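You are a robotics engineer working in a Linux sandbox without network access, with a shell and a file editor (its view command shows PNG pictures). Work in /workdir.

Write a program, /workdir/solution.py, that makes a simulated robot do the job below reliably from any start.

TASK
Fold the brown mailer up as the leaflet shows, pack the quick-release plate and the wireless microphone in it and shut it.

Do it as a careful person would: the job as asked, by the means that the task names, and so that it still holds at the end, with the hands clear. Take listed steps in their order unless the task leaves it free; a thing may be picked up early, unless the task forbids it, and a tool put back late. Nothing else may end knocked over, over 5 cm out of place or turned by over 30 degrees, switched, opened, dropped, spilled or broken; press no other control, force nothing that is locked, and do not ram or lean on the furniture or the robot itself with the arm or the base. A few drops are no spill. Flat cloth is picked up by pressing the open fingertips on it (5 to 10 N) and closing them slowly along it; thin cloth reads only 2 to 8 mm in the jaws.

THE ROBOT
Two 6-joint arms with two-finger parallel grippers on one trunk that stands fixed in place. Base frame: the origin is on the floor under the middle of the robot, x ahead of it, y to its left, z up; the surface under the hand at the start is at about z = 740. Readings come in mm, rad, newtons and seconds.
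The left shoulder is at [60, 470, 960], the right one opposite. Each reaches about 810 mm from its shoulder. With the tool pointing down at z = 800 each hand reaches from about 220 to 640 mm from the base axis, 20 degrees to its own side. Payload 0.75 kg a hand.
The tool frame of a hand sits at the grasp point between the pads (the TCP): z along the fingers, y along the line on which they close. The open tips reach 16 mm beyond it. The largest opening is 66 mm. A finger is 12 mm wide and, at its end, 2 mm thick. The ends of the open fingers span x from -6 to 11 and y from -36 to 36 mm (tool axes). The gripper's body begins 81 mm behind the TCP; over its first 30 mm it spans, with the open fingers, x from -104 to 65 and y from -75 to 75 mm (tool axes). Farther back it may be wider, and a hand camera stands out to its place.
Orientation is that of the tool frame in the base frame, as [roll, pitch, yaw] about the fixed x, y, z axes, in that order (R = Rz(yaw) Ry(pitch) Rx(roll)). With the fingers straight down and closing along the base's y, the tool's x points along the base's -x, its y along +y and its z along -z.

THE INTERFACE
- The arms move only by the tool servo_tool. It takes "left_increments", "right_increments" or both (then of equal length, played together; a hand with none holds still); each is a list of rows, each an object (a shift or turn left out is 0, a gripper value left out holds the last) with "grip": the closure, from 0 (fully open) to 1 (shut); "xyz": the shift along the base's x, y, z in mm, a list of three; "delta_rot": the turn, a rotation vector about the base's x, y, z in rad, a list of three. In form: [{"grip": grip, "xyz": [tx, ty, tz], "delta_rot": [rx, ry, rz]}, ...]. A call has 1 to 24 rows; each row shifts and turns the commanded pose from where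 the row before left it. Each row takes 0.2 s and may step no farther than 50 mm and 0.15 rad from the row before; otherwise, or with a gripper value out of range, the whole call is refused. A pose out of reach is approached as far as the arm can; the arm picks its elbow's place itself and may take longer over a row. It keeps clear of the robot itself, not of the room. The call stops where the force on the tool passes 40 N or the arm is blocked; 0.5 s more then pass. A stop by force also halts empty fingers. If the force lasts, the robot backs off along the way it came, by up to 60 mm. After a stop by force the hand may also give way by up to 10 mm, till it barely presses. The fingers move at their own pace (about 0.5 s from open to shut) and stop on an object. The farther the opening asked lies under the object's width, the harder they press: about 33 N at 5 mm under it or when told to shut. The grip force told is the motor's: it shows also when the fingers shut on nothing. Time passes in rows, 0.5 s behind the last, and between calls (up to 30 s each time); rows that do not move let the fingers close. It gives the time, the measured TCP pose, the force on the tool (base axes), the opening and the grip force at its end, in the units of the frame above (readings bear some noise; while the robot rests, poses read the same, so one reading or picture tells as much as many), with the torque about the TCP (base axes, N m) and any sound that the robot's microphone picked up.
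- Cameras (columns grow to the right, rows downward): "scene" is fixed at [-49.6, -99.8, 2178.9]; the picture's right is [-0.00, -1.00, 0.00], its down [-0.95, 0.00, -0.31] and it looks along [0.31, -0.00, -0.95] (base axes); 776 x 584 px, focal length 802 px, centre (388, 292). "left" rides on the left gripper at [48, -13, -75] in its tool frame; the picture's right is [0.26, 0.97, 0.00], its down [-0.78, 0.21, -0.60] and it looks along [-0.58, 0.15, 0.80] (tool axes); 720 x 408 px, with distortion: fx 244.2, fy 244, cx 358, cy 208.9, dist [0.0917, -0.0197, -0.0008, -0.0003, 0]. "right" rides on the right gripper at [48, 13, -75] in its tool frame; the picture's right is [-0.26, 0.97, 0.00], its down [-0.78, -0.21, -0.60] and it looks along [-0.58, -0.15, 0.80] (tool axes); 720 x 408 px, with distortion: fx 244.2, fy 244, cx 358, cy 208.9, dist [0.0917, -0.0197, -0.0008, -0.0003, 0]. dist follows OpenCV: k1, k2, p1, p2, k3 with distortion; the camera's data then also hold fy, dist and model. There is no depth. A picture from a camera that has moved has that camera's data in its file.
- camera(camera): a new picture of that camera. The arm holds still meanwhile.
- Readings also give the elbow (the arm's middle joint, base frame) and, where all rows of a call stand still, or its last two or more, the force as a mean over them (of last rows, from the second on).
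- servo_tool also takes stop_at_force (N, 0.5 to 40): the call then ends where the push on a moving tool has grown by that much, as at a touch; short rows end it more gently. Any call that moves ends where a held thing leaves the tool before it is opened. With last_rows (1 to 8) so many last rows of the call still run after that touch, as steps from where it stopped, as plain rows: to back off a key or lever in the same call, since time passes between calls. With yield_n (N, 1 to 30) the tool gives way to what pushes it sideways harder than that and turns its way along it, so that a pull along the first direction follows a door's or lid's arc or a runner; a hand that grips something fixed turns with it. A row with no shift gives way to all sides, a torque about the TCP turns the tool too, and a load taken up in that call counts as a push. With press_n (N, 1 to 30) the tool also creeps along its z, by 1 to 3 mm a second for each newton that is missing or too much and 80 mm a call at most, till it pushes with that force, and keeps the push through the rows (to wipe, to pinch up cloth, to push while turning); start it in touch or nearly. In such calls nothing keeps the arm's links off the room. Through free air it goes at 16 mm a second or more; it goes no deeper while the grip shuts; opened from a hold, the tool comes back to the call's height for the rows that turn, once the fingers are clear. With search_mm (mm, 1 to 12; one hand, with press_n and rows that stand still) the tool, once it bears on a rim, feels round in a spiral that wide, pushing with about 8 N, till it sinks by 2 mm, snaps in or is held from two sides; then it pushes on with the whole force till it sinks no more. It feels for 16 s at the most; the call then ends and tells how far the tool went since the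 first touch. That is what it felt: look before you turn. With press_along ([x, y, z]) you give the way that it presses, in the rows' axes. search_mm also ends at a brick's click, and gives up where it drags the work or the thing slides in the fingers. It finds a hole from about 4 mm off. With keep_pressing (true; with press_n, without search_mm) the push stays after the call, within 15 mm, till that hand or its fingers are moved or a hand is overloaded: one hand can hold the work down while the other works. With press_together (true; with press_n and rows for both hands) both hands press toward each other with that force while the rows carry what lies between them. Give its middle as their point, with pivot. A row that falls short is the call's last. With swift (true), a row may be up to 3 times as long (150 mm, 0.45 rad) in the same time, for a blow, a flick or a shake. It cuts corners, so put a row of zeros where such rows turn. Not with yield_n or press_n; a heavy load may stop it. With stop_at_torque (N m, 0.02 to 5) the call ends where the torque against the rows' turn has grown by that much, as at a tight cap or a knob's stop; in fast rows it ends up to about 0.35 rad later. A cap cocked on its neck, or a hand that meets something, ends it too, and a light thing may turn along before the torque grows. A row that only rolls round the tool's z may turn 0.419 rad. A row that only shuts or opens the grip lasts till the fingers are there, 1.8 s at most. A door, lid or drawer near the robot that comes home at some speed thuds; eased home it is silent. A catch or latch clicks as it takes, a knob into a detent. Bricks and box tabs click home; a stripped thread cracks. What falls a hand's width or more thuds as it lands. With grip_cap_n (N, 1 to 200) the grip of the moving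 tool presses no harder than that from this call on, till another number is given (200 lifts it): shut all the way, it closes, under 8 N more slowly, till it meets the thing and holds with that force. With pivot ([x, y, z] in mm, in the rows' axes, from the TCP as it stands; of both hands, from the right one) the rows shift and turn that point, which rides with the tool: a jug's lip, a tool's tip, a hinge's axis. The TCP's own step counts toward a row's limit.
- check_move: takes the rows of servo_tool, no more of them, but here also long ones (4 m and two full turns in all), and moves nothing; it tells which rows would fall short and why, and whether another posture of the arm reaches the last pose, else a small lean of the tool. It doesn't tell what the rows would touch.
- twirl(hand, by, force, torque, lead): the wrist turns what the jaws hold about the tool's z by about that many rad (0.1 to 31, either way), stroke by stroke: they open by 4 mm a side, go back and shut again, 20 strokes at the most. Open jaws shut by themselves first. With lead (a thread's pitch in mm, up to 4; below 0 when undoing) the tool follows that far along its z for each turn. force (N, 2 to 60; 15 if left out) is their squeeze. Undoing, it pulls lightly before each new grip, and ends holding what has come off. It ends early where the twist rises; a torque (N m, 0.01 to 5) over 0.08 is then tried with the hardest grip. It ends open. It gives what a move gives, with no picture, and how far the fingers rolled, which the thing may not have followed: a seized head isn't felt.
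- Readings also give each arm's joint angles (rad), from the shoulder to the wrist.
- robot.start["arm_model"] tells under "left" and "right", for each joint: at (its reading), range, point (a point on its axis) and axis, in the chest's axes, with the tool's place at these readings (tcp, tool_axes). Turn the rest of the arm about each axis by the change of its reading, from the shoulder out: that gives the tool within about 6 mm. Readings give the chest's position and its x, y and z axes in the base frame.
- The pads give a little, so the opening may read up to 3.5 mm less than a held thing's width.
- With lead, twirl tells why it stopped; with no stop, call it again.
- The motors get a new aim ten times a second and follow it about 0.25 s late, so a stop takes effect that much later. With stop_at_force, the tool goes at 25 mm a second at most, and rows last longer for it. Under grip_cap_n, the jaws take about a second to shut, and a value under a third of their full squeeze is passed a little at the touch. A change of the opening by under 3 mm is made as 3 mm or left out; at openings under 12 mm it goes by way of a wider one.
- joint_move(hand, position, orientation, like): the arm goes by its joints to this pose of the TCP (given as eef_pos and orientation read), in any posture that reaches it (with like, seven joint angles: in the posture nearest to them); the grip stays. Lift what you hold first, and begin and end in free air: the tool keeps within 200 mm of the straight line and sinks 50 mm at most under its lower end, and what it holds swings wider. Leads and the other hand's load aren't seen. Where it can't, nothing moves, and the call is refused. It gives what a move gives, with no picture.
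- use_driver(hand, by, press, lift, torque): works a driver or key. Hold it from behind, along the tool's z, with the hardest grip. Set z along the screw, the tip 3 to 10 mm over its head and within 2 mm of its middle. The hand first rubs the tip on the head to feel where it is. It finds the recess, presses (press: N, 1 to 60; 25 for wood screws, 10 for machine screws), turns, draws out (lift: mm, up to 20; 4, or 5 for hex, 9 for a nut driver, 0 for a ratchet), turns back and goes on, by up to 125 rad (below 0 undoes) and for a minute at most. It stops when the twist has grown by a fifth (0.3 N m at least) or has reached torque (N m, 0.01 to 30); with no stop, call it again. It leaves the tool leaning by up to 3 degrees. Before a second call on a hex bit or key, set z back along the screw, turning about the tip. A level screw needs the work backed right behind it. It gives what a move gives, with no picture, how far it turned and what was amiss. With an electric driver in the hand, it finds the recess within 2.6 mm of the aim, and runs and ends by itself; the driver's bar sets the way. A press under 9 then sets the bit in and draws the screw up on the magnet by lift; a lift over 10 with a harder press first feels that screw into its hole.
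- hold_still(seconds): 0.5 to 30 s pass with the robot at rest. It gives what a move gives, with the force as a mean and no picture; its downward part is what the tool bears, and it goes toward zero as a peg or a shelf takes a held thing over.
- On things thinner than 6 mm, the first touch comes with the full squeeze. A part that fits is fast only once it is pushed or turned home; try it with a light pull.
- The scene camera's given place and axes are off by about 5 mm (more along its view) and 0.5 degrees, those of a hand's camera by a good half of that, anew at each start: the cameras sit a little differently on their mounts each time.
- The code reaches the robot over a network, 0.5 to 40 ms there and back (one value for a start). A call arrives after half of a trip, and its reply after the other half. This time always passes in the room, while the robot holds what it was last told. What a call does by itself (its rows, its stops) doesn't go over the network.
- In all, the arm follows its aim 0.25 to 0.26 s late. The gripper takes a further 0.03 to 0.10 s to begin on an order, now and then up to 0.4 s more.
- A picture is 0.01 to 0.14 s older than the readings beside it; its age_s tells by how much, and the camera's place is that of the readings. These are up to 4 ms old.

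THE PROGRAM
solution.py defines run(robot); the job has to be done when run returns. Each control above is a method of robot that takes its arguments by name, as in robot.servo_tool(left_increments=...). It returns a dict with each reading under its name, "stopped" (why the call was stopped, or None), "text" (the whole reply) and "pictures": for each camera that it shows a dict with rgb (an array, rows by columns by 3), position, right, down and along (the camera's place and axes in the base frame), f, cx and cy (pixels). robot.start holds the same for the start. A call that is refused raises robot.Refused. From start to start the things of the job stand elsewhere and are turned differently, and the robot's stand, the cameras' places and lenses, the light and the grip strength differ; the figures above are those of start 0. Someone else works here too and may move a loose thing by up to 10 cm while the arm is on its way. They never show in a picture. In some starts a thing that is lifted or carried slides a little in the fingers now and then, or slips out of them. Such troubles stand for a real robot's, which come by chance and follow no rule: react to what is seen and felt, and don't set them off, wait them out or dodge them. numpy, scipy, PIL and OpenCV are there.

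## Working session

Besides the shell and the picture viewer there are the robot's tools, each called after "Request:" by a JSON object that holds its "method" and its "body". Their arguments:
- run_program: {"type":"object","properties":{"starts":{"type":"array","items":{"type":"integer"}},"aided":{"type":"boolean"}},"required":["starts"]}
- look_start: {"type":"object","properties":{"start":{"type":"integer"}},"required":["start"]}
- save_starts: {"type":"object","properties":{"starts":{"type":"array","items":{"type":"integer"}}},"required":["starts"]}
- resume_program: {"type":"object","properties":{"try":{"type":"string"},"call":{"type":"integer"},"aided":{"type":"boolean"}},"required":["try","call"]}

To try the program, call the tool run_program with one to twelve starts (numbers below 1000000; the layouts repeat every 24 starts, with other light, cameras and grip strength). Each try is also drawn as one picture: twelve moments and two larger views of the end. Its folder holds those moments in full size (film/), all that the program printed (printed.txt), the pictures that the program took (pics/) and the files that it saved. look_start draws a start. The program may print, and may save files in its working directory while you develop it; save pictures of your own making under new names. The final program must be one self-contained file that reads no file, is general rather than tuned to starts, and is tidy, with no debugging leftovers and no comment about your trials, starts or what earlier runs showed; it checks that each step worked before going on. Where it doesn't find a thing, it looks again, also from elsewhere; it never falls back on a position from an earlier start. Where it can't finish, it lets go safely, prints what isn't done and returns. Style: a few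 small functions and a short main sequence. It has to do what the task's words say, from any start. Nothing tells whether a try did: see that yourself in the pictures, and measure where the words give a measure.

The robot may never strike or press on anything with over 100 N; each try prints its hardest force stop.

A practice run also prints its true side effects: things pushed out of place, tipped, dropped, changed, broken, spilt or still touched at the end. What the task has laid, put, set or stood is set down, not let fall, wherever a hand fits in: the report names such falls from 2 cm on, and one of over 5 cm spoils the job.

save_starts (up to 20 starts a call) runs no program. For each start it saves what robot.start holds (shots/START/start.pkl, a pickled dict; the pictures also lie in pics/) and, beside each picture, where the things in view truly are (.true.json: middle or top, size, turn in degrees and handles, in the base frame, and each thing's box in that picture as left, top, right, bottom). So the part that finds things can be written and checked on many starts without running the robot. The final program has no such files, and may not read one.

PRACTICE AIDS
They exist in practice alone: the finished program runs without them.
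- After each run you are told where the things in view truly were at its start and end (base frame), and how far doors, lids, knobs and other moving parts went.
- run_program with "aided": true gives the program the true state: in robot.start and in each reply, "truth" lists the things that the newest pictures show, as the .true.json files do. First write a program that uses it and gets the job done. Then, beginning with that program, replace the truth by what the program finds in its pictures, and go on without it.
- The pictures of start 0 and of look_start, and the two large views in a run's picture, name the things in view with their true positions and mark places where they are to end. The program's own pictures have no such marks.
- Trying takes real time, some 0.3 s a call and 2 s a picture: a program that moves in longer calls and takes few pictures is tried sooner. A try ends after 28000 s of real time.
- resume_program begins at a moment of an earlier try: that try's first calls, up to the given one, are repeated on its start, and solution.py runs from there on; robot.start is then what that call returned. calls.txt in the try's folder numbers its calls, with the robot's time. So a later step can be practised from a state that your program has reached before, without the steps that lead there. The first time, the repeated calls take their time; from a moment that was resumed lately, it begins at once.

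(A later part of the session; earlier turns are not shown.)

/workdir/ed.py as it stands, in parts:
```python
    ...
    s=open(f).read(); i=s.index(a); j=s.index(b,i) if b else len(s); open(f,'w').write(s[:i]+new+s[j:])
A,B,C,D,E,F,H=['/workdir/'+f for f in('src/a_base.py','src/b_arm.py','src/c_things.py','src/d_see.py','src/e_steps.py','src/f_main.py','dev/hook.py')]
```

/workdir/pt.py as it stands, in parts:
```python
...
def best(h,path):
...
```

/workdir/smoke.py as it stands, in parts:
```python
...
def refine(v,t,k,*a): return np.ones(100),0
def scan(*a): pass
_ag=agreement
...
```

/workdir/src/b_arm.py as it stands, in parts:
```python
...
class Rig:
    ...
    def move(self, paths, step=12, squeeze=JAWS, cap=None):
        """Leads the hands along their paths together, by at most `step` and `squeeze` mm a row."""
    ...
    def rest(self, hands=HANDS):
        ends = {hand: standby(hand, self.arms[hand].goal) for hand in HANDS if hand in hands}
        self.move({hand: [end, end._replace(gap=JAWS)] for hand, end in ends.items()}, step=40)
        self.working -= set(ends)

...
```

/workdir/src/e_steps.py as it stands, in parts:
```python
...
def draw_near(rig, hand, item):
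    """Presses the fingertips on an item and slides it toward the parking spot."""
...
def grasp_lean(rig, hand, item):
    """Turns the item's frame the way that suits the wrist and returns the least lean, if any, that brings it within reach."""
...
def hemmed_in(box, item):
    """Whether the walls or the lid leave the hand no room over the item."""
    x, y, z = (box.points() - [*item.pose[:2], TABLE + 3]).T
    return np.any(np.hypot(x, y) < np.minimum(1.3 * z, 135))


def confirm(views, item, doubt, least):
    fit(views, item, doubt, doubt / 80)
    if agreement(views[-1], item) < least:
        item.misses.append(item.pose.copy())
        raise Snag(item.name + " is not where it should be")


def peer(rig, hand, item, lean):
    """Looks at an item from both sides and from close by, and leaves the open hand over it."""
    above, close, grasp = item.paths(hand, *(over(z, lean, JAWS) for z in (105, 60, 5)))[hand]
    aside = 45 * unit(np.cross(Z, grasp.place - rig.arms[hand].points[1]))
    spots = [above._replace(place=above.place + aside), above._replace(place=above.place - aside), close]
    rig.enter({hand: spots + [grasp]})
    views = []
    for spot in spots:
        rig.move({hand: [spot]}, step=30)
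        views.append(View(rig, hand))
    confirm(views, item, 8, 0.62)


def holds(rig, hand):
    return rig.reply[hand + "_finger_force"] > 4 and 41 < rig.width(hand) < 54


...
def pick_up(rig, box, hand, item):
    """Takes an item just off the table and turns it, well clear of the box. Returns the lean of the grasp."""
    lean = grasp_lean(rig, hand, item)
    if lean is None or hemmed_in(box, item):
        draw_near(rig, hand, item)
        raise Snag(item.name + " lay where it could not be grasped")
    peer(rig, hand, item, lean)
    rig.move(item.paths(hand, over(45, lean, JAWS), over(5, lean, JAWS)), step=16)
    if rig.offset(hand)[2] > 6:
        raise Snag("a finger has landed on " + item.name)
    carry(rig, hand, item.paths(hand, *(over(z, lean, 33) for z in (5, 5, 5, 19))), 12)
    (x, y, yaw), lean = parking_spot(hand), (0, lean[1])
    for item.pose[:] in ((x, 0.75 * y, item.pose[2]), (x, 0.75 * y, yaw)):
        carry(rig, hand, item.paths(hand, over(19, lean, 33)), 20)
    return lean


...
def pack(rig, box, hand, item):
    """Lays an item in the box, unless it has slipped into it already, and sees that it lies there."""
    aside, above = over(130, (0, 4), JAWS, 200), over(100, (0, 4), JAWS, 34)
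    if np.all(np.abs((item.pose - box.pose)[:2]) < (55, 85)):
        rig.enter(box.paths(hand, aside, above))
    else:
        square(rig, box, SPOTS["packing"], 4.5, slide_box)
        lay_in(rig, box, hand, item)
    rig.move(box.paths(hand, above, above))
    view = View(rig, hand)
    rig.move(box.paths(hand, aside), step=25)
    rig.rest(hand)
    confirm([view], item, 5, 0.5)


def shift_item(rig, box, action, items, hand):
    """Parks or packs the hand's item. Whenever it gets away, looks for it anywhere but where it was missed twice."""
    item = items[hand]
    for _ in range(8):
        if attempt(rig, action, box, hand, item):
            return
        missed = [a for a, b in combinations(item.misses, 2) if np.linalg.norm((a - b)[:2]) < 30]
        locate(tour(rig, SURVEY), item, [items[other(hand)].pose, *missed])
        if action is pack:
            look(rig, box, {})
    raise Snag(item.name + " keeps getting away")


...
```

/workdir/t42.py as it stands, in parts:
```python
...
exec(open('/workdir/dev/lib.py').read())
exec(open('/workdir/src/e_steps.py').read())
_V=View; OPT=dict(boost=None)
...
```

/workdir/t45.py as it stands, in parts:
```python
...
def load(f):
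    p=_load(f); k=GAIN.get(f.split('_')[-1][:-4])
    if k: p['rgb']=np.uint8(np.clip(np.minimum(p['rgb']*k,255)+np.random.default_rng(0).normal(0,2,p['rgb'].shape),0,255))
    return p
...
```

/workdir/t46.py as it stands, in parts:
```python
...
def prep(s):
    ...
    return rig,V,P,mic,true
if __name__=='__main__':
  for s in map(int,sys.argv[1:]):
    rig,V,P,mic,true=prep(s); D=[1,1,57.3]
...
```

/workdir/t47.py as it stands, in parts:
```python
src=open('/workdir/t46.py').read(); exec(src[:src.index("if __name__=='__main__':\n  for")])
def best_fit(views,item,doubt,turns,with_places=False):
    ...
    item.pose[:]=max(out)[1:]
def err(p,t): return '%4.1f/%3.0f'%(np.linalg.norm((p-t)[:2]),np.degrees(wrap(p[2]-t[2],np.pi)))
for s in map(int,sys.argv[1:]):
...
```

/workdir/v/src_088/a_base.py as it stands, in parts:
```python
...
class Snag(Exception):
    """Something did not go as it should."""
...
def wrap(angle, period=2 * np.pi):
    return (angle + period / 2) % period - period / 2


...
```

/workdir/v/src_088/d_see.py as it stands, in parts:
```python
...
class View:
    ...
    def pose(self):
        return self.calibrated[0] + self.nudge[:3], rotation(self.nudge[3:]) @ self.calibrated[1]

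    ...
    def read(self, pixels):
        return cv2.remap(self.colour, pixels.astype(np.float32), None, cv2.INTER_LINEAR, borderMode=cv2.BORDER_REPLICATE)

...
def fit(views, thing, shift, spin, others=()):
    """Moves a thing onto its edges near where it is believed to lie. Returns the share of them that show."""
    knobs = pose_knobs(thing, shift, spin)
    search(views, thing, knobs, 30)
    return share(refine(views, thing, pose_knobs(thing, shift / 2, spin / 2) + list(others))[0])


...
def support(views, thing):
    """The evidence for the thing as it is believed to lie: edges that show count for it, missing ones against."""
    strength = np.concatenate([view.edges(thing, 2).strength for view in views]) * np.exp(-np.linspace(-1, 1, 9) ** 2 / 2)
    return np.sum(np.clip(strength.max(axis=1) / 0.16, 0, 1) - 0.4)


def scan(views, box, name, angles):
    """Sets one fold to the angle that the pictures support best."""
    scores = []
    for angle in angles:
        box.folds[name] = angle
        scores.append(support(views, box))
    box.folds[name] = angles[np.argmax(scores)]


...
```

```bash
cd /workdir; export OMP_NUM_THREADS=1 OPENBLAS_NUM_THREADS=1; cp -r src v/src_094; python3 - <<'E'
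p='src/e_steps.py'; s=open(p).read()
def rep(a,b):
    global s
    assert s.count(a)==1,a; s=s.replace(a,b)
rep('''def confirm(views, item, doubt, least):
    fit(views, item, doubt, doubt / 80)
    if agreement(views[-1], item) < least:
        item.misses.append(item.pose.copy())
        raise Snag(item.name + " is not where it should be")
''','''def confirm(views, item, doubt, turns, least):
    """Fits an item anew and makes sure that the last picture shows it. Of its two ends, the same one stays ahead."""
    yaw = item.pose[2]
    for shift in (doubt, doubt / 2):
        fit_turned(views, item, shift, turns)
    seen = agreement(views[-1], item)
    item.pose[2] = yaw + wrap(item.pose[2] - yaw, np.pi)
    if seen < least:
        item.misses.append(item.pose.copy())
        raise Snag(item.name + " is not where it should be")
''')
rep("confirm(views, item, 8, 0.62)","confirm(views, item, 8, 16, 0.62)")
rep("confirm([view], item, 5, 0.5)","confirm([view], item, 5, 2, 0.5)")
rep('''def holds(rig, hand):''','''def approach(rig, box, hand, item):
    """Brings the open hand over an item, afresh if it is turned otherwise than believed. Returns the lean of the grasp."""
    for _ in range(3):
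        lean = grasp_lean(rig, hand, item)
        if lean is None or hemmed_in(box, item):
            draw_near(rig, hand, item)
            raise Snag(item.name + " lay where it could not be grasped")
        yaw = item.pose[2]
        peer(rig, hand, item, lean)
        if abs(item.pose[2] - yaw) < 0.3:
            return lean
        rig.rest(hand)
    raise Snag(item.name + " is not clearly to be seen")


def holds(rig, hand):''')
rep('''    lean = grasp_lean(rig, hand, item)
    if lean is None or hemmed_in(box, item):
        draw_near(rig, hand, item)
        raise Snag(item.name + " lay where it could not be grasped")
    peer(rig, hand, item, lean)
    rig.move(item.paths''','''    lean = approach(rig, box, hand, item)
    rig.move(item.paths''')
rep('''looks for it anywhere but where it was missed twice."""
    item = items[hand]
    for _ in range(8):''','''looks for it, by turns not where it was missed twice."""
    item = items[hand]
    for number in range(8):''')
rep("if np.linalg.norm((a - b)[:2]) < 30]","if number % 2 and np.linalg.norm((a - b)[:2]) < 30]")
open(p,'w').write(s)
p='src/d_see.py'; s=open(p).read()
rep('''def scan(views, box, name, angles):''','''def fit_turned(views, item, shift, turns):
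    """Fits an item from so many turns all round and keeps the fit that the pictures support best."""
    fits = []
    for item.pose[:] in item.pose + np.outer(np.linspace(0, 2 * np.pi, turns, endpoint=False), Z):
        fit(views, item, shift, 0.1)
        fits.append((support(views, item), *item.pose))
    item.pose[:] = max(fits)[1:]


def scan(views, box, name, angles):''')
open(p,'w').write(s)
E
grep -n "def approach\|approach" src/*.py
cat > t48.py <<'E'
src=open('/workdir/t46.py').read(); exec(src[:src.index("if __name__=='__main__':\n  for")])
def err(p,t): return '%4.1f/%3.0f'%(np.linalg.norm((p-t)[:2]),np.degrees(wrap(p[2]-t[2],np.pi)))
seen=[]; _a=agreement
def agreement(v,t): seen.append(_a(v,t)); return seen[-1]
def conf(*a):
    try: confirm(*a)
    except Snag: pass
    return '%.2f'%seen[-1]
if sys.argv[1]=='u':
  for s in map(int,sys.argv[2:]):
    rig,V,P,mic,true=prep(s); rnd=np.random.default_rng(s)
    for k,PV in enumerate(P[:2] if s in (617,619,616) else P[:1]):
        print(s,k,end=' ')
        for dy in (np.pi,.75,-.3):
            mic.pose[:]=true+np.r_[5*rnd.normal(size=2),dy]; a=conf(PV,mic,8,16,.62); print(err(mic.pose,true),a,end=' | ')
        mic.pose[:]=true+[-10,70,0]; print('phantom',conf(PV,mic,8,16,.62),flush=True)
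else:
  for name in sys.argv[2:]:
    R=Run(name); o=name
    for r in R.of('peer','pack'):
        rig,V,it,p,F=R.load(r); d=8 if r['kind']=='peer' else 5; st=it.pose.copy(); fit(V,it,d,d/80); old=it.pose.copy(); a=_a(V[-1],it)
        it.pose[:]=st; b=conf(V,it,d,16 if d==8 else 2,.5); o+='\n   %s %s old %.2f %s new %s %s'%(r['kind'],it.name[4],a,err(old,p) if p is not None else '',b,err(it.pose,p if p is not None else old))
    print(o,flush=True)
E
L=$(ls -d runs/0[78]*/rec.pkl | tail -40 | while read f; do python3 - "$f" <<'E'
import pickle,sys
r=pickle.load(open(sys.argv[1],'rb'))
if sum(x['kind']=='pack' for x in r)>=2: print(sys.argv[1].split('/')[1])
E
done | tail -6); echo $L
(timeout 70 python3 t48.py u 617 619 616 612 621 618 > /tmp/o1 2>&1 & timeout 70 python3 t48.py r $L > /tmp/o2 2>&1; wait); cat /tmp/o1 /tmp/o2
```

```text
src/e_steps.py:267:    approaches = {"front": [at("front", 0, along=70, up=40, off=27)],
src/e_steps.py:269:    for wall, approach in approaches.items():
src/e_steps.py:270:        rig.move(box.paths(hand, *approach, at(wall, 0, off=27)), step=25)
src/e_steps.py:529:def approach(rig, box, hand, item):
src/e_steps.py:556:    lean = approach(rig, box, hand, item)
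085_start202 085_start203 085_start204 085_start205 085_start206 085_start91
617 0  3.6/  1 0.73 |  1.2/ -1 0.71 |  3.6/  0 0.73 | phantom 0.40
617 1  3.3/  1 0.75 |  3.3/  0 0.75 |  3.3/  0 0.75 | phantom 0.39
619 0  5.4/  2 0.88 |  3.3/  0 0.88 |  5.3/  2 0.88 | phantom 0.37
619 1  6.7/  1 0.92 |  6.7/  1 0.92 |  6.7/  1 0.92 | phantom 0.23
616 0  1.1/  0 0.94 |  1.1/  0 0.94 |  1.1/  0 0.94 | phantom 0.26
616 1  1.8/ -0 0.78 |  1.8/ -0 0.78 |  1.8/ -0 0.78 | phantom 0.30
612 0  2.0/ -1 0.92 |  1.9/ -1 0.92 |  1.9/ -1 0.92 | phantom 0.37
621 0  8.7/ -1 0.75 |  8.9/ -1 0.76 |  8.6/ -1 0.76 | phantom 0.56
618 0  6.5/ -2 0.90 |  6.6/  1 0.94 |  6.5/ -3 0.90 | phantom 0.06
085_start202
   peer q old 0.93  1.2/ -1 new 0.93  1.2/ -0
   peer m old 0.90  1.1/ -2 new 0.90  1.1/ -2
   peer q old 0.93  1.3/  0 new 0.93  1.3/ -0
   pack q old 0.91  new 0.91  0.3/ -0
   peer m old 0.88  3.4/ -0 new 0.88  3.4/ -0
   pack m old 0.84  new 0.86  1.9/  0
085_start203
   peer q old 0.93  1.4/  1 new 0.93  1.4/  1
   peer q old 0.93  1.6/  0 new 0.93  1.6/  0
   peer m old 0.84  2.2/ -0 new 0.92  1.9/ -0
   peer q old 0.93  0.5/ -0 new 0.93  0.5/ -1
   pack q old 0.93  new 0.93  0.0/ -0
   peer m old 0.90  2.3/ -1 new 0.90  2.2/ -2
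   pack m old 0.71  new 0.82  6.9/  0
085_start204
   peer q old 0.93  0.9/  1 new 0.93  0.9/  1
   peer m old 0.90  4.2/ -0 new 0.90  4.3/ -0
   peer q old 0.93  0.6/  0 new 0.93  0.5/  1
   pack q old 0.93  new 0.93  0.0/ -0
   peer m old 0.86  3.9/ -1 new 0.84  3.6/ -4
   pack m old 0.73  new 0.82  0.1/  1
085_start205
   peer q old 0.93  3.2/  0 new 0.93  3.1/ -0
   peer q old 0.93  2.0/ -0 new 0.93  2.0/ -0
   peer m old 0.86  1.3/ -1 new 0.90  3.7/  1
   peer q old 0.93  3.5/  0 new 0.93  3.3/  0
   pack q old 0.93  new 0.93  0.1/  0
   peer m old 0.84  3.0/ -2 new 0.84  3.0/ -2
   pack m old 0.86  new 0.88  1.8/ -0
085_start206
   peer q old 0.93  0.3/  1 new 0.93  0.3/  1
   peer m old 0.86  4.6/  1 new 0.86  4.6/  1
   peer q old 0.93  1.0/  0 new 0.93  1.0/  0
   pack q old 0.93  new 0.93  0.3/  0
   peer m old 0.67 10.4/ -1 new 0.78  8.3/ -1
   peer m old 0.92  2.9/  0 new 0.90  3.5/  0
   pack m old 0.84  new 0.88  0.7/ -1
085_start91
   peer q old 0.91  3.2/ -0 new 0.91  3.2/  1
   peer m old 0.92  3.5/  1 new 0.90  3.4/  0
   peer q old 0.93  0.9/  0 new 0.93  0.9/  1
   pack q old 0.93  new 0.93  0.0/ -0
   peer m old 0.94  2.1/  1 new 0.94  2.1/  1
   pack m old 0.80  new 0.80  3.8/  0
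```

```bash
cd /workdir; export OMP_NUM_THREADS=1 OPENBLAS_NUM_THREADS=1; sed -i 's/^def approach(rig, box, hand, item):/def hover(rig, box, hand, item):/; s/lean = approach(rig, box, hand, item)/lean = hover(rig, box, hand, item)/' src/e_steps.py; cat src/[a-f]_*.py > solution.py && timeout 100 python3 smoke.py 0 1 && cp solution.py v/final_095.py; diff v/final_094.py solution.py
```

```text
Backing off: the quick-release plate is not clearly to be seen
Backing off: the quick-release plate is not clearly to be seen
Backing off: the quick-release plate is not clearly to be seen
Backing off: the quick-release plate is not clearly to be seen
Backing off: the quick-release plate is not clearly to be seen
Backing off: the quick-release plate is not clearly to be seen
Backing off: the quick-release plate is not clearly to be seen
Backing off: the quick-release plate is not clearly to be seen
Stopped: the quick-release plate keeps getting away. Not done: set the quick-release plate aside; set the microphone aside; lay the blank straight; raise the back wall; raise the front wall; fold in the right ears; fold in the left ears; lift the inner walls; roll up and lock the right side; roll up and lock the left side; pack the quick-release plate; pack the microphone; fold the tuck flap; fold the lid's wings; lead the wings into the box; shut the lid.
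calls 271
772a773,781
> def fit_turned(views, item, shift, turns):
>     """Fits an item from so many turns all round and keeps the fit that the pictures support best."""
>     fits = []
>     for item.pose[:] in item.pose + np.outer(np.linspace(0, 2 * np.pi, turns, endpoint=False), Z):
>         fit(views, item, shift, 0.1)
>         fits.append((support(views, item), *item.pose))
>     item.pose[:] = max(fits)[1:]
> 
> 
1303,1305c1312,1319
< def confirm(views, item, doubt, least):
<     fit(views, item, doubt, doubt / 80)
<     if agreement(views[-1], item) < least:
---
> def confirm(views, item, doubt, turns, least):
>     """Fits an item anew and makes sure that the last picture shows it. Of its two ends, the same one stays ahead."""
>     yaw = item.pose[2]
>     for shift in (doubt, doubt / 2):
>         fit_turned(views, item, shift, turns)
>     seen = agreement(views[-1], item)
>     item.pose[2] = yaw + wrap(item.pose[2] - yaw, np.pi)
>     if seen < least:
1320c1334,1349
<     confirm(views, item, 8, 0.62)
---
>     confirm(views, item, 8, 16, 0.62)
> 
> 
> def hover(rig, box, hand, item):
>     """Brings the open hand over an item, afresh if it is turned otherwise than believed. Returns the lean of the grasp."""
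>     for _ in range(3):
>         lean = grasp_lean(rig, hand, item)
>         if lean is None or hemmed_in(box, item):
>             draw_near(rig, hand, item)
>             raise Snag(item.name + " lay where it could not be grasped")
>         yaw = item.pose[2]
>         peer(rig, hand, item, lean)
>         if abs(item.pose[2] - yaw) < 0.3:
>             return lean
>         rig.rest(hand)
>     raise Snag(item.name + " is not clearly to be seen")
1335,1339c1364
<     lean = grasp_lean(rig, hand, item)
<     if lean is None or hemmed_in(box, item):
<         draw_near(rig, hand, item)
<         raise Snag(item.name + " lay where it could not be grasped")
<     peer(rig, hand, item, lean)
---
>     lean = hover(rig, box, hand, item)
1394c1419
<     confirm([view], item, 5, 0.5)
---
>     confirm([view], item, 5, 2, 0.5)
1398c1423
<     """Parks or packs the hand's item. Whenever it gets away, looks for it anywhere but where it was missed twice."""
---
>     """Parks or packs the hand's item. Whenever it gets away, looks for it, by turns not where it was missed twice."""
1400c1425
<     for _ in range(8):
---
>     for number in range(8):
1403c1428
<         missed = [a for a, b in combinations(item.misses, 2) if np.linalg.norm((a - b)[:2]) < 30]
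---
>         missed = [a for a, b in combinations(item.misses, 2) if number % 2 and np.linalg.norm((a - b)[:2]) < 30]
```

```bash
cd /workdir; export OMP_NUM_THREADS=1 OPENBLAS_NUM_THREADS=1; sed -i 's/^def scan(\*a): pass/def scan(*a): pass\n_n=[0]\ndef fit_turned(v,t,*a): _n[0]+=1; t.pose[2]+=.6*(_n[0]==1)/' smoke.py; timeout 100 python3 smoke.py 0 1
```

```text
The mailer is folded, packed and shut.
calls 421
```

Request:
{"method": "run_program", "body": {"starts": [617,619]}}

```text
start 617: the program ran to its end; ended at 958 s after 570 calls; force stops 0; side effects: none; picture: runs/096_start617/film.png
truly, at the start (base frame, mm): brown mailer middle [365.0, -16.0, 741.0], turned -59.0 degrees; quick-release plate middle [634.0, 241.0, 748.0], turned -171.0 degrees; brown mailer inside top [368.0, -13.0, 743.0], turned -59.0 degrees; wireless microphone middle [284.0, -228.0, 749.0], turned -3.0 degrees; brown mailer right wall top middle [450.0, -157.0, 741.0], turned to 0.0 degrees (shut 90.0, open 0.0); brown mailer right inner wall middle [468.0, -186.0, 741.0], turned to 0.0 degrees (shut 90.0, open 0.0); brown mailer right front ear middle [349.0, -168.0, 741.0], turned to -0.0 degrees (shut 90.0, open 0.0); brown mailer right outer wall middle [432.0, -127.0, 741.0], turned to 0.0 degrees (shut 90.0, open 0.0); brown mailer right back ear middle [506.0, -73.0, 741.0], turned to 0.0 degrees (shut 90.0, open 0.0); brown mailer front wall middle [285.0, -63.0, 741.0], turned to 0.0 degrees (shut 90.0, open 0.0); brown mailer left outer wall middle [297.0, 96.0, 741.0], turned to 0.0 degrees (shut 90.0, open 0.0); brown mailer left back ear middle [380.0, 137.0, 741.0], turned to 0.0 degrees (shut 90.0, open 0.0); brown mailer left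 wall top middle [279.0, 126.0, 741.0], turned to 0.0 degrees (shut 90.0, open 0.0); brown mailer left inner wall middle [262.0, 155.0, 741.0], turned to 0.0 degrees (shut 90.0, open 0.0); brown mailer back wall middle [444.0, 33.0, 741.0], turned to -0.0 degrees (shut 90.0, open 0.0); brown mailer left front ear middle [223.0, 42.0, 741.0], turned to -0.0 degrees (shut 90.0, open 0.0)
truly, at the end (base frame, mm): brown mailer middle [361.0, -1.0, 741.0], turned -89.0 degrees; brown mailer right wall top middle [363.0, -96.0, 805.0], turned to 81.9 degrees (shut 90.0, open 0.0); brown mailer left wall top middle [360.0, 94.0, 805.0], turned to 79.8 degrees (shut 90.0, open 0.0); brown mailer right outer wall middle [363.0, -99.0, 773.0], turned to 89.6 degrees (shut 90.0, open 0.0); brown mailer left outer wall middle [359.0, 98.0, 773.0], turned to 89.6 degrees (shut 90.0, open 0.0); brown mailer right inner wall middle [363.0, -92.0, 774.0], turned to 97.4 degrees (shut 90.0, open 0.0); brown mailer right lid wing middle [363.0, -88.0, 779.0], turned to 89.1 degrees (shut 90.0, open 0.0); brown mailer left inner wall middle [360.0, 91.0, 775.0], turned to 99.4 degrees (shut 90.0, open 0.0); brown mailer left lid wing middle [360.0, 87.0, 779.0], turned to 89.1 degrees (shut 90.0, open 0.0); brown mailer lid middle [362.0, -1.0, 802.0], turned to 91.1 degrees (shut 90.0, open 0.0); brown mailer front wall middle [299.0, -2.0, 773.0], turned to 89.2 degrees (shut 90.0, open 0.0); brown mailer back wall middle [422.0, 0.0, 773.0], turned to 91.1 degrees (shut 90.0, open 0.0); leaflet middle [750.0, -277.0, 873.0], turned -80.0 degrees
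truly, parts that move: brown mailer right wall top turns from 90 (shut) to 0 (open) degrees: 0 at the start, 0 to 98.2 on the way, 81.9 at the end; brown mailer right inner wall turns from 90 (shut) to 0 (open) degrees: 0 at the start, 0 to 107.1 on the way, 97.4 at the end; brown mailer right front ear turns from 90 (shut) to 0 (open) degrees: -0 at the start, -16.8 to 172 on the way, 89.5 at the end; brown mailer right outer wall turns from 90 (shut) to 0 (open) degrees: 0 at the start, -0.2 to 95.8 on the way, 89.6 at the end; brown mailer right back ear turns from 90 (shut) to 0 (open) degrees: 0 at the start, -17.1 to 161.3 on the way, 89.5 at the end; brown mailer front wall turns from 90 (shut) to 0 (open) degrees: 0 at the start, -1 to 138.7 on the way, 89.2 at the end; brown mailer left outer wall turns from 90 (shut) to 0 (open) degrees: 0 at the start, -0.1 to 90.4 on the way, 89.6 at the end; brown mailer left back ear turns from 90 (shut) to 0 (open) degrees: 0 at the start, -16.9 to 165.8 on the way, 89.6 at the end
The mailer is folded, packed and shut.

start 619: the program ran to its end; ended at 1131 s after 614 calls; force stops 0; side effects: none; picture: runs/096_start619/film.png
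truly, at the start (base frame, mm): brown mailer middle [411.0, -49.0, 741.0], turned 138.0 degrees; quick-release plate middle [476.0, 329.0, 748.0], turned 112.0 degrees; brown mailer inside top [409.0, -52.0, 743.0], turned 138.0 degrees; wireless microphone middle [406.0, -409.0, 749.0], turned 137.0 degrees; brown mailer right front ear middle [383.0, 101.0, 741.0], turned to -0.0 degrees (shut 90.0, open 0.0); brown mailer right wall top middle [290.0, 62.0, 741.0], turned to 0.0 degrees (shut 90.0, open 0.0); brown mailer right outer wall middle [315.0, 38.0, 741.0], turned to 0.0 degrees (shut 90.0, open 0.0); brown mailer right inner wall middle [264.0, 85.0, 741.0], turned to 0.0 degrees (shut 90.0, open 0.0); brown mailer back wall middle [349.0, -118.0, 741.0], turned to -0.0 degrees (shut 90.0, open 0.0); brown mailer lid middle [287.0, -186.0, 741.0], turned to -0.0 degrees (shut 90.0, open 0.0); brown mailer left lid wing middle [368.0, -261.0, 741.0], turned to 0.0 degrees (shut 90.0, open 0.0); brown mailer left back ear middle [440.0, -199.0, 741.0], turned to 0.0 degrees (shut 90.0, open 0.0); brown mailer right lid wing middle [205.0, -112.0, 741.0], turned to 0.0 degrees (shut 90.0, open 0.0); brown mailer right back ear middle [259.0, -34.0, 741.0], turned to 0.0 degrees (shut 90.0, open 0.0); brown mailer front wall middle [474.0, 19.0, 741.0], turned to 0.0 degrees (shut 90.0, open 0.0); brown mailer tuck flap middle [228.0, -250.0, 741.0], turned to -0.0 degrees (shut 90.0, open 0.0)
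truly, at the end (base frame, mm): brown mailer middle [396.0, 16.0, 741.0], turned -97.0 degrees; quick-release plate middle [403.0, 433.0, 748.0], turned 146.0 degrees; brown mailer inside top [400.0, 15.0, 743.0], turned -97.0 degrees; wireless microphone middle [408.0, -435.0, 749.0], turned -148.0 degrees; brown mailer left inner wall middle [422.0, 212.0, 752.0], turned to 16.5 degrees (shut 90.0, open 0.0); brown mailer left wall top middle [417.0, 179.0, 742.0], turned to 0.7 degrees (shut 90.0, open 0.0); brown mailer left front ear middle [364.0, 117.0, 779.0], turned to 86.7 degrees (shut 90.0, open 0.0); brown mailer left outer wall middle [413.0, 144.0, 742.0], turned to 0.6 degrees (shut 90.0, open 0.0); brown mailer right inner wall middle [383.0, -89.0, 808.0], turned to 73.3 degrees (shut 90.0, open 0.0); brown mailer right outer wall middle [381.0, -100.0, 767.0], turned to 54.3 degrees (shut 90.0, open 0.0); brown mailer left back ear middle [457.0, 107.0, 780.0], turned to 82.9 degrees (shut 90.0, open 0.0); brown mailer right front ear middle [339.0, -75.0, 779.0], turned to 85.9 degrees (shut 90.0, open 0.0); brown mailer right lid wing middle [494.0, -109.0, 854.0], turned to -1.2 degrees (shut 90.0, open 0.0); brown mailer right back ear middle [432.0, -88.0, 780.0], turned to 83.6 degrees (shut 90.0, open 0.0); brown mailer left lid wing middle [522.0, 110.0, 854.0], turned to 0.2 degrees (shut 90.0, open 0.0); brown mailer front wall middle [325.0, 25.0, 771.0], turned to 71.4 degrees (shut 90.0, open 0.0)
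truly, parts that move: brown mailer right front ear turns from 90 (shut) to 0 (open) degrees: -0 at the start, -16.5 to 169 on the way, 85.9 at the end; brown mailer right wall top turns from 90 (shut) to 0 (open) degrees: 0 at the start, -0.4 to 64.7 on the way, 36.1 at the end; brown mailer right outer wall turns from 90 (shut) to 0 (open) degrees: 0 at the start, -0.1 to 95.2 on the way, 54.3 at the end; brown mailer right inner wall turns from 90 (shut) to 0 (open) degrees: 0 at the start, 0 to 121.4 on the way, 73.3 at the end; brown mailer back wall turns from 90 (shut) to 0 (open) degrees: -0 at the start, -0 to 139.4 on the way, 66 at the end; brown mailer lid turns from 90 (shut) to 0 (open) degrees: -0 at the start, -1 to 0.3 on the way, -1 at the end; brown mailer left lid wing turns from 90 (shut) to 0 (open) degrees: 0 at the start, 0 to 0.2 on the way, 0.2 at the end; brown mailer left back ear turns from 90 (shut) to 0 (open) degrees: 0 at the start, -17.4 to 163.8 on the way, 82.9 at the end
Stopped: the side does not lock. Not done: roll up and lock the right side; roll up and lock the left side; pack the quick-release plate; pack the microphone; fold the tuck flap; fold the lid's wings; lead the wings into the box; shut the lid.
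```

Request:
{"method": "run_program", "body": {"starts": [600,601,602,603,604,605,606,607,608,609]}}

```text
start 600: the program ran to its end; ended at 968 s after 589 calls; force stops 0; side effects: none; picture: runs/097_start600/film.png
truly, at the start (base frame, mm): brown mailer middle [332.0, -108.0, 741.0], turned -110.0 degrees; quick-release plate middle [480.0, 315.0, 748.0], turned 138.0 degrees; brown mailer inside top [336.0, -109.0, 743.0], turned -110.0 degrees; wireless microphone middle [400.0, -347.0, 749.0], turned 119.0 degrees; brown mailer right back ear middle [376.0, -254.0, 741.0], turned to 0.0 degrees (shut 90.0, open 0.0); brown mailer back wall middle [420.0, -140.0, 741.0], turned to -0.0 degrees (shut 90.0, open 0.0); brown mailer right lid wing middle [468.0, -276.0, 741.0], turned to 0.0 degrees (shut 90.0, open 0.0); brown mailer lid middle [505.0, -172.0, 741.0], turned to -0.0 degrees (shut 90.0, open 0.0); brown mailer right outer wall middle [287.0, -230.0, 741.0], turned to 0.0 degrees (shut 90.0, open 0.0); brown mailer right wall top middle [275.0, -262.0, 741.0], turned to 0.0 degrees (shut 90.0, open 0.0); brown mailer right inner wall middle [263.0, -295.0, 741.0], turned to 0.0 degrees (shut 90.0, open 0.0); brown mailer tuck flap middle [588.0, -202.0, 741.0], turned to -0.0 degrees (shut 90.0, open 0.0); brown mailer left front ear middle [289.0, 39.0, 741.0], turned to -0.0 degrees (shut 90.0, open 0.0); brown mailer left back ear middle [461.0, -25.0, 741.0], turned to 0.0 degrees (shut 90.0, open 0.0); brown mailer right front ear middle [204.0, -191.0, 741.0], turned to -0.0 degrees (shut 90.0, open 0.0); brown mailer left lid wing middle [545.0, -69.0, 741.0], turned to 0.0 degrees (shut 90.0, open 0.0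)
truly, at the end (base frame, mm): brown mailer middle [359.0, 0.0, 741.0], turned -88.0 degrees; brown mailer right wall top middle [363.0, -95.0, 805.0], turned to 81.1 degrees (shut 90.0, open 0.0); brown mailer left wall top middle [356.0, 95.0, 805.0], turned to 79.6 degrees (shut 90.0, open 0.0); brown mailer right outer wall middle [363.0, -98.0, 773.0], turned to 89.6 degrees (shut 90.0, open 0.0); brown mailer left outer wall middle [356.0, 98.0, 773.0], turned to 89.6 degrees (shut 90.0, open 0.0); brown mailer right inner wall middle [363.0, -91.0, 775.0], turned to 98.1 degrees (shut 90.0, open 0.0); brown mailer left inner wall middle [356.0, 91.0, 775.0], turned to 99.6 degrees (shut 90.0, open 0.0); brown mailer right lid wing middle [363.0, -87.0, 779.0], turned to 89.1 degrees (shut 90.0, open 0.0); brown mailer left lid wing middle [357.0, 87.0, 779.0], turned to 89.1 degrees (shut 90.0, open 0.0); brown mailer lid middle [360.0, 0.0, 802.0], turned to 91.5 degrees (shut 90.0, open 0.0); brown mailer front wall middle [298.0, -2.0, 773.0], turned to 89.3 degrees (shut 90.0, open 0.0); brown mailer tuck flap middle [301.0, -2.0, 772.0], turned to 88.1 degrees (shut 90.0, open 0.0); brown mailer back wall middle [421.0, 2.0, 773.0], turned to 90.7 degrees (shut 90.0, open 0.0); leaflet middle [728.0, -425.0, 873.0], turned -100.0 degrees
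truly, parts that move: brown mailer right back ear turns from 90 (shut) to 0 (open) degrees: 0 at the start, -16.7 to 163.6 on the way, 89.6 at the end; brown mailer back wall turns from 90 (shut) to 0 (open) degrees: -0 at the start, -0.4 to 138.2 on the way, 90.7 at the end; brown mailer right lid wing turns from 90 (shut) to 0 (open) degrees: 0 at the start, -0.1 to 104.2 on the way, 89.1 at the end; brown mailer lid turns from 90 (shut) to 0 (open) degrees: -0 at the start, -1.2 to 91.5 on the way, 91.5 at the end; brown mailer right outer wall turns from 90 (shut) to 0 (open) degrees: 0 at the start, -0.1 to 97.3 on the way, 89.6 at the end; brown mailer right wall top turns from 90 (shut) to 0 (open) degrees: 0 at the start, 0 to 98.2 on the way, 81.1 at the end; brown mailer right inner wall turns from 90 (shut) to 0 (open) degrees: 0 at the start, 0 to 107.2 on the way, 98.1 at the end; brown mailer tuck flap turns from 90 (shut) to 0 (open) degrees: -0 at the start, -0 to 115.2 on the way, 88.1 at the end
The mailer is folded, packed and shut.

start 601: the program ran to its end; ended at 925 s after 552 calls; force stops 0; side effects: none; picture: runs/097_start601/film.png
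truly, at the start (base frame, mm): brown mailer middle [294.0, -19.0, 741.0], turned -104.0 degrees; quick-release plate middle [388.0, 267.0, 748.0], turned -168.0 degrees; brown mailer inside top [298.0, -20.0, 743.0], turned -104.0 degrees; wireless microphone middle [448.0, -438.0, 749.0], turned 165.0 degrees; leaflet middle [635.0, -442.0, 873.0], turned -87.0 degrees; brown mailer right lid wing middle [448.0, -171.0, 741.0], turned to 0.0 degrees (shut 90.0, open 0.0); brown mailer right back ear middle [354.0, -160.0, 741.0], turned to 0.0 degrees (shut 90.0, open 0.0); brown mailer left front ear middle [234.0, 121.0, 741.0], turned to -0.0 degrees (shut 90.0, open 0.0); brown mailer left outer wall middle [325.0, 107.0, 741.0], turned to 0.0 degrees (shut 90.0, open 0.0); brown mailer left wall top middle [333.0, 141.0, 741.0], turned to 0.0 degrees (shut 90.0, open 0.0); brown mailer front wall middle [204.0, 2.0, 741.0], turned to 0.0 degrees (shut 90.0, open 0.0); brown mailer left inner wall middle [341.0, 174.0, 741.0], turned to 0.0 degrees (shut 90.0, open 0.0); brown mailer left back ear middle [412.0, 78.0, 741.0], turned to 0.0 degrees (shut 90.0, open 0.0); brown mailer tuck flap middle [559.0, -84.0, 741.0], turned to -0.0 degrees (shut 90.0, open 0.0); brown mailer right inner wall middle [247.0, -213.0, 741.0], turned to 0.0 degrees (shut 90.0, open 0.0); brown mailer lid middle [473.0, -63.0, 741.0], turned to -0.0 degrees (shut 90.0, open 0.0)
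truly, at the end (base frame, mm): brown mailer left wall top middle [355.0, 98.0, 805.0], turned to 80.7 degrees (shut 90.0, open 0.0); brown mailer right wall top middle [358.0, -92.0, 805.0], turned to 80.7 degrees (shut 90.0, open 0.0); brown mailer left outer wall middle [355.0, 102.0, 773.0], turned to 89.6 degrees (shut 90.0, open 0.0); brown mailer right outer wall middle [358.0, -95.0, 773.0], turned to 89.6 degrees (shut 90.0, open 0.0); brown mailer left inner wall middle [355.0, 95.0, 775.0], turned to 98.6 degrees (shut 90.0, open 0.0); brown mailer left lid wing middle [356.0, 91.0, 779.0], turned to 89.0 degrees (shut 90.0, open 0.0); brown mailer right inner wall middle [357.0, -88.0, 775.0], turned to 98.6 degrees (shut 90.0, open 0.0); brown mailer right lid wing middle [358.0, -84.0, 779.0], turned to 89.1 degrees (shut 90.0, open 0.0); leaflet middle [635.0, -442.0, 873.0], turned -87.0 degrees; brown mailer lid middle [357.0, 3.0, 802.0], turned to 91.4 degrees (shut 90.0, open 0.0); brown mailer front wall middle [295.0, 2.0, 773.0], turned to 89.2 degrees (shut 90.0, open 0.0); brown mailer back wall middle [418.0, 4.0, 773.0], turned to 90.8 degrees (shut 90.0, open 0.0)
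truly, parts that move: brown mailer right lid wing turns from 90 (shut) to 0 (open) degrees: 0 at the start, 0 to 105.9 on the way, 89.1 at the end; brown mailer right back ear turns from 90 (shut) to 0 (open) degrees: 0 at the start, -17.1 to 163.1 on the way, 89.6 at the end; brown mailer left front ear turns from 90 (shut) to 0 (open) degrees: -0 at the start, -16.5 to 170 on the way, 89.5 at the end; brown mailer left outer wall turns from 90 (shut) to 0 (open) degrees: 0 at the start, -0.2 to 90.4 on the way, 89.6 at the end; brown mailer left wall top turns from 90 (shut) to 0 (open) degrees: 0 at the start, 0 to 98.7 on the way, 80.7 at the end; brown mailer front wall turns from 90 (shut) to 0 (open) degrees: 0 at the start, -1.5 to 139.1 on the way, 89.2 at the end; brown mailer left inner wall turns from 90 (shut) to 0 (open) degrees: 0 at the start, 0 to 110.3 on the way, 98.6 at the end; brown mailer left back ear turns from 90 (shut) to 0 (open) degrees: 0 at the start, -16.8 to 165.3 on the way, 89.6 at the end
The mailer is folded, packed and shut.

start 602: the program ran to its end; ended at 938 s after 569 calls; force stops 0; side effects: none; picture: runs/097_start602/film.png
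truly, at the start (base frame, mm): brown mailer middle [321.0, -17.0, 741.0], turned -107.0 degrees; quick-release plate middle [441.0, 317.0, 748.0], turned -82.0 degrees; brown mailer inside top [325.0, -18.0, 743.0], turned -107.0 degrees; wireless microphone middle [457.0, -281.0, 749.0], turned 89.0 degrees; brown mailer left inner wall middle [381.0, 173.0, 741.0], turned to 0.0 degrees (shut 90.0, open 0.0); brown mailer left wall top middle [371.0, 141.0, 741.0], turned to 0.0 degrees (shut 90.0, open 0.0); brown mailer left outer wall middle [360.0, 107.0, 741.0], turned to 0.0 degrees (shut 90.0, open 0.0); brown mailer left front ear middle [271.0, 128.0, 741.0], turned to -0.0 degrees (shut 90.0, open 0.0); brown mailer left back ear middle [445.0, 73.0, 741.0], turned to 0.0 degrees (shut 90.0, open 0.0); brown mailer right outer wall middle [282.0, -141.0, 741.0], turned to 0.0 degrees (shut 90.0, open 0.0); brown mailer right back ear middle [372.0, -161.0, 741.0], turned to 0.0 degrees (shut 90.0, open 0.0); brown mailer right wall top middle [272.0, -174.0, 741.0], turned to 0.0 degrees (shut 90.0, open 0.0); brown mailer right inner wall middle [261.0, -207.0, 741.0], turned to 0.0 degrees (shut 90.0, open 0.0); brown mailer back wall middle [410.0, -45.0, 741.0], turned to -0.0 degrees (shut 90.0, open 0.0); brown mailer left lid wing middle [531.0, 33.0, 741.0], turned to 0.0 degrees (shut 90.0, open 0.0); brown mailer right front ear middle [197.0, -106.0, 741.0], turned to -0.0 degrees (shut 90.0, open 0.0)
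truly, at the end (base frame, mm): brown mailer left wall top middle [357.0, 98.0, 805.0], turned to 79.6 degrees (shut 90.0, open 0.0); brown mailer right wall top middle [355.0, -92.0, 805.0], turned to 80.5 degrees (shut 90.0, open 0.0); brown mailer left outer wall middle [357.0, 102.0, 773.0], turned to 89.7 degrees (shut 90.0, open 0.0); brown mailer right outer wall middle [355.0, -95.0, 773.0], turned to 89.6 degrees (shut 90.0, open 0.0); brown mailer left inner wall middle [357.0, 95.0, 775.0], turned to 99.6 degrees (shut 90.0, open 0.0); brown mailer left lid wing middle [357.0, 91.0, 779.0], turned to 89.1 degrees (shut 90.0, open 0.0); brown mailer right inner wall middle [355.0, -88.0, 775.0], turned to 98.7 degrees (shut 90.0, open 0.0); brown mailer right lid wing middle [355.0, -84.0, 779.0], turned to 89.1 degrees (shut 90.0, open 0.0); brown mailer lid middle [356.0, 3.0, 802.0], turned to 91.1 degrees (shut 90.0, open 0.0); brown mailer front wall middle [294.0, 4.0, 773.0], turned to 89.2 degrees (shut 90.0, open 0.0); brown mailer tuck flap middle [297.0, 4.0, 772.0], turned to 88.5 degrees (shut 90.0, open 0.0); brown mailer back wall middle [417.0, 3.0, 773.0], turned to 91.1 degrees (shut 90.0, open 0.0); leaflet middle [727.0, -352.0, 873.0], turned -91.0 degrees
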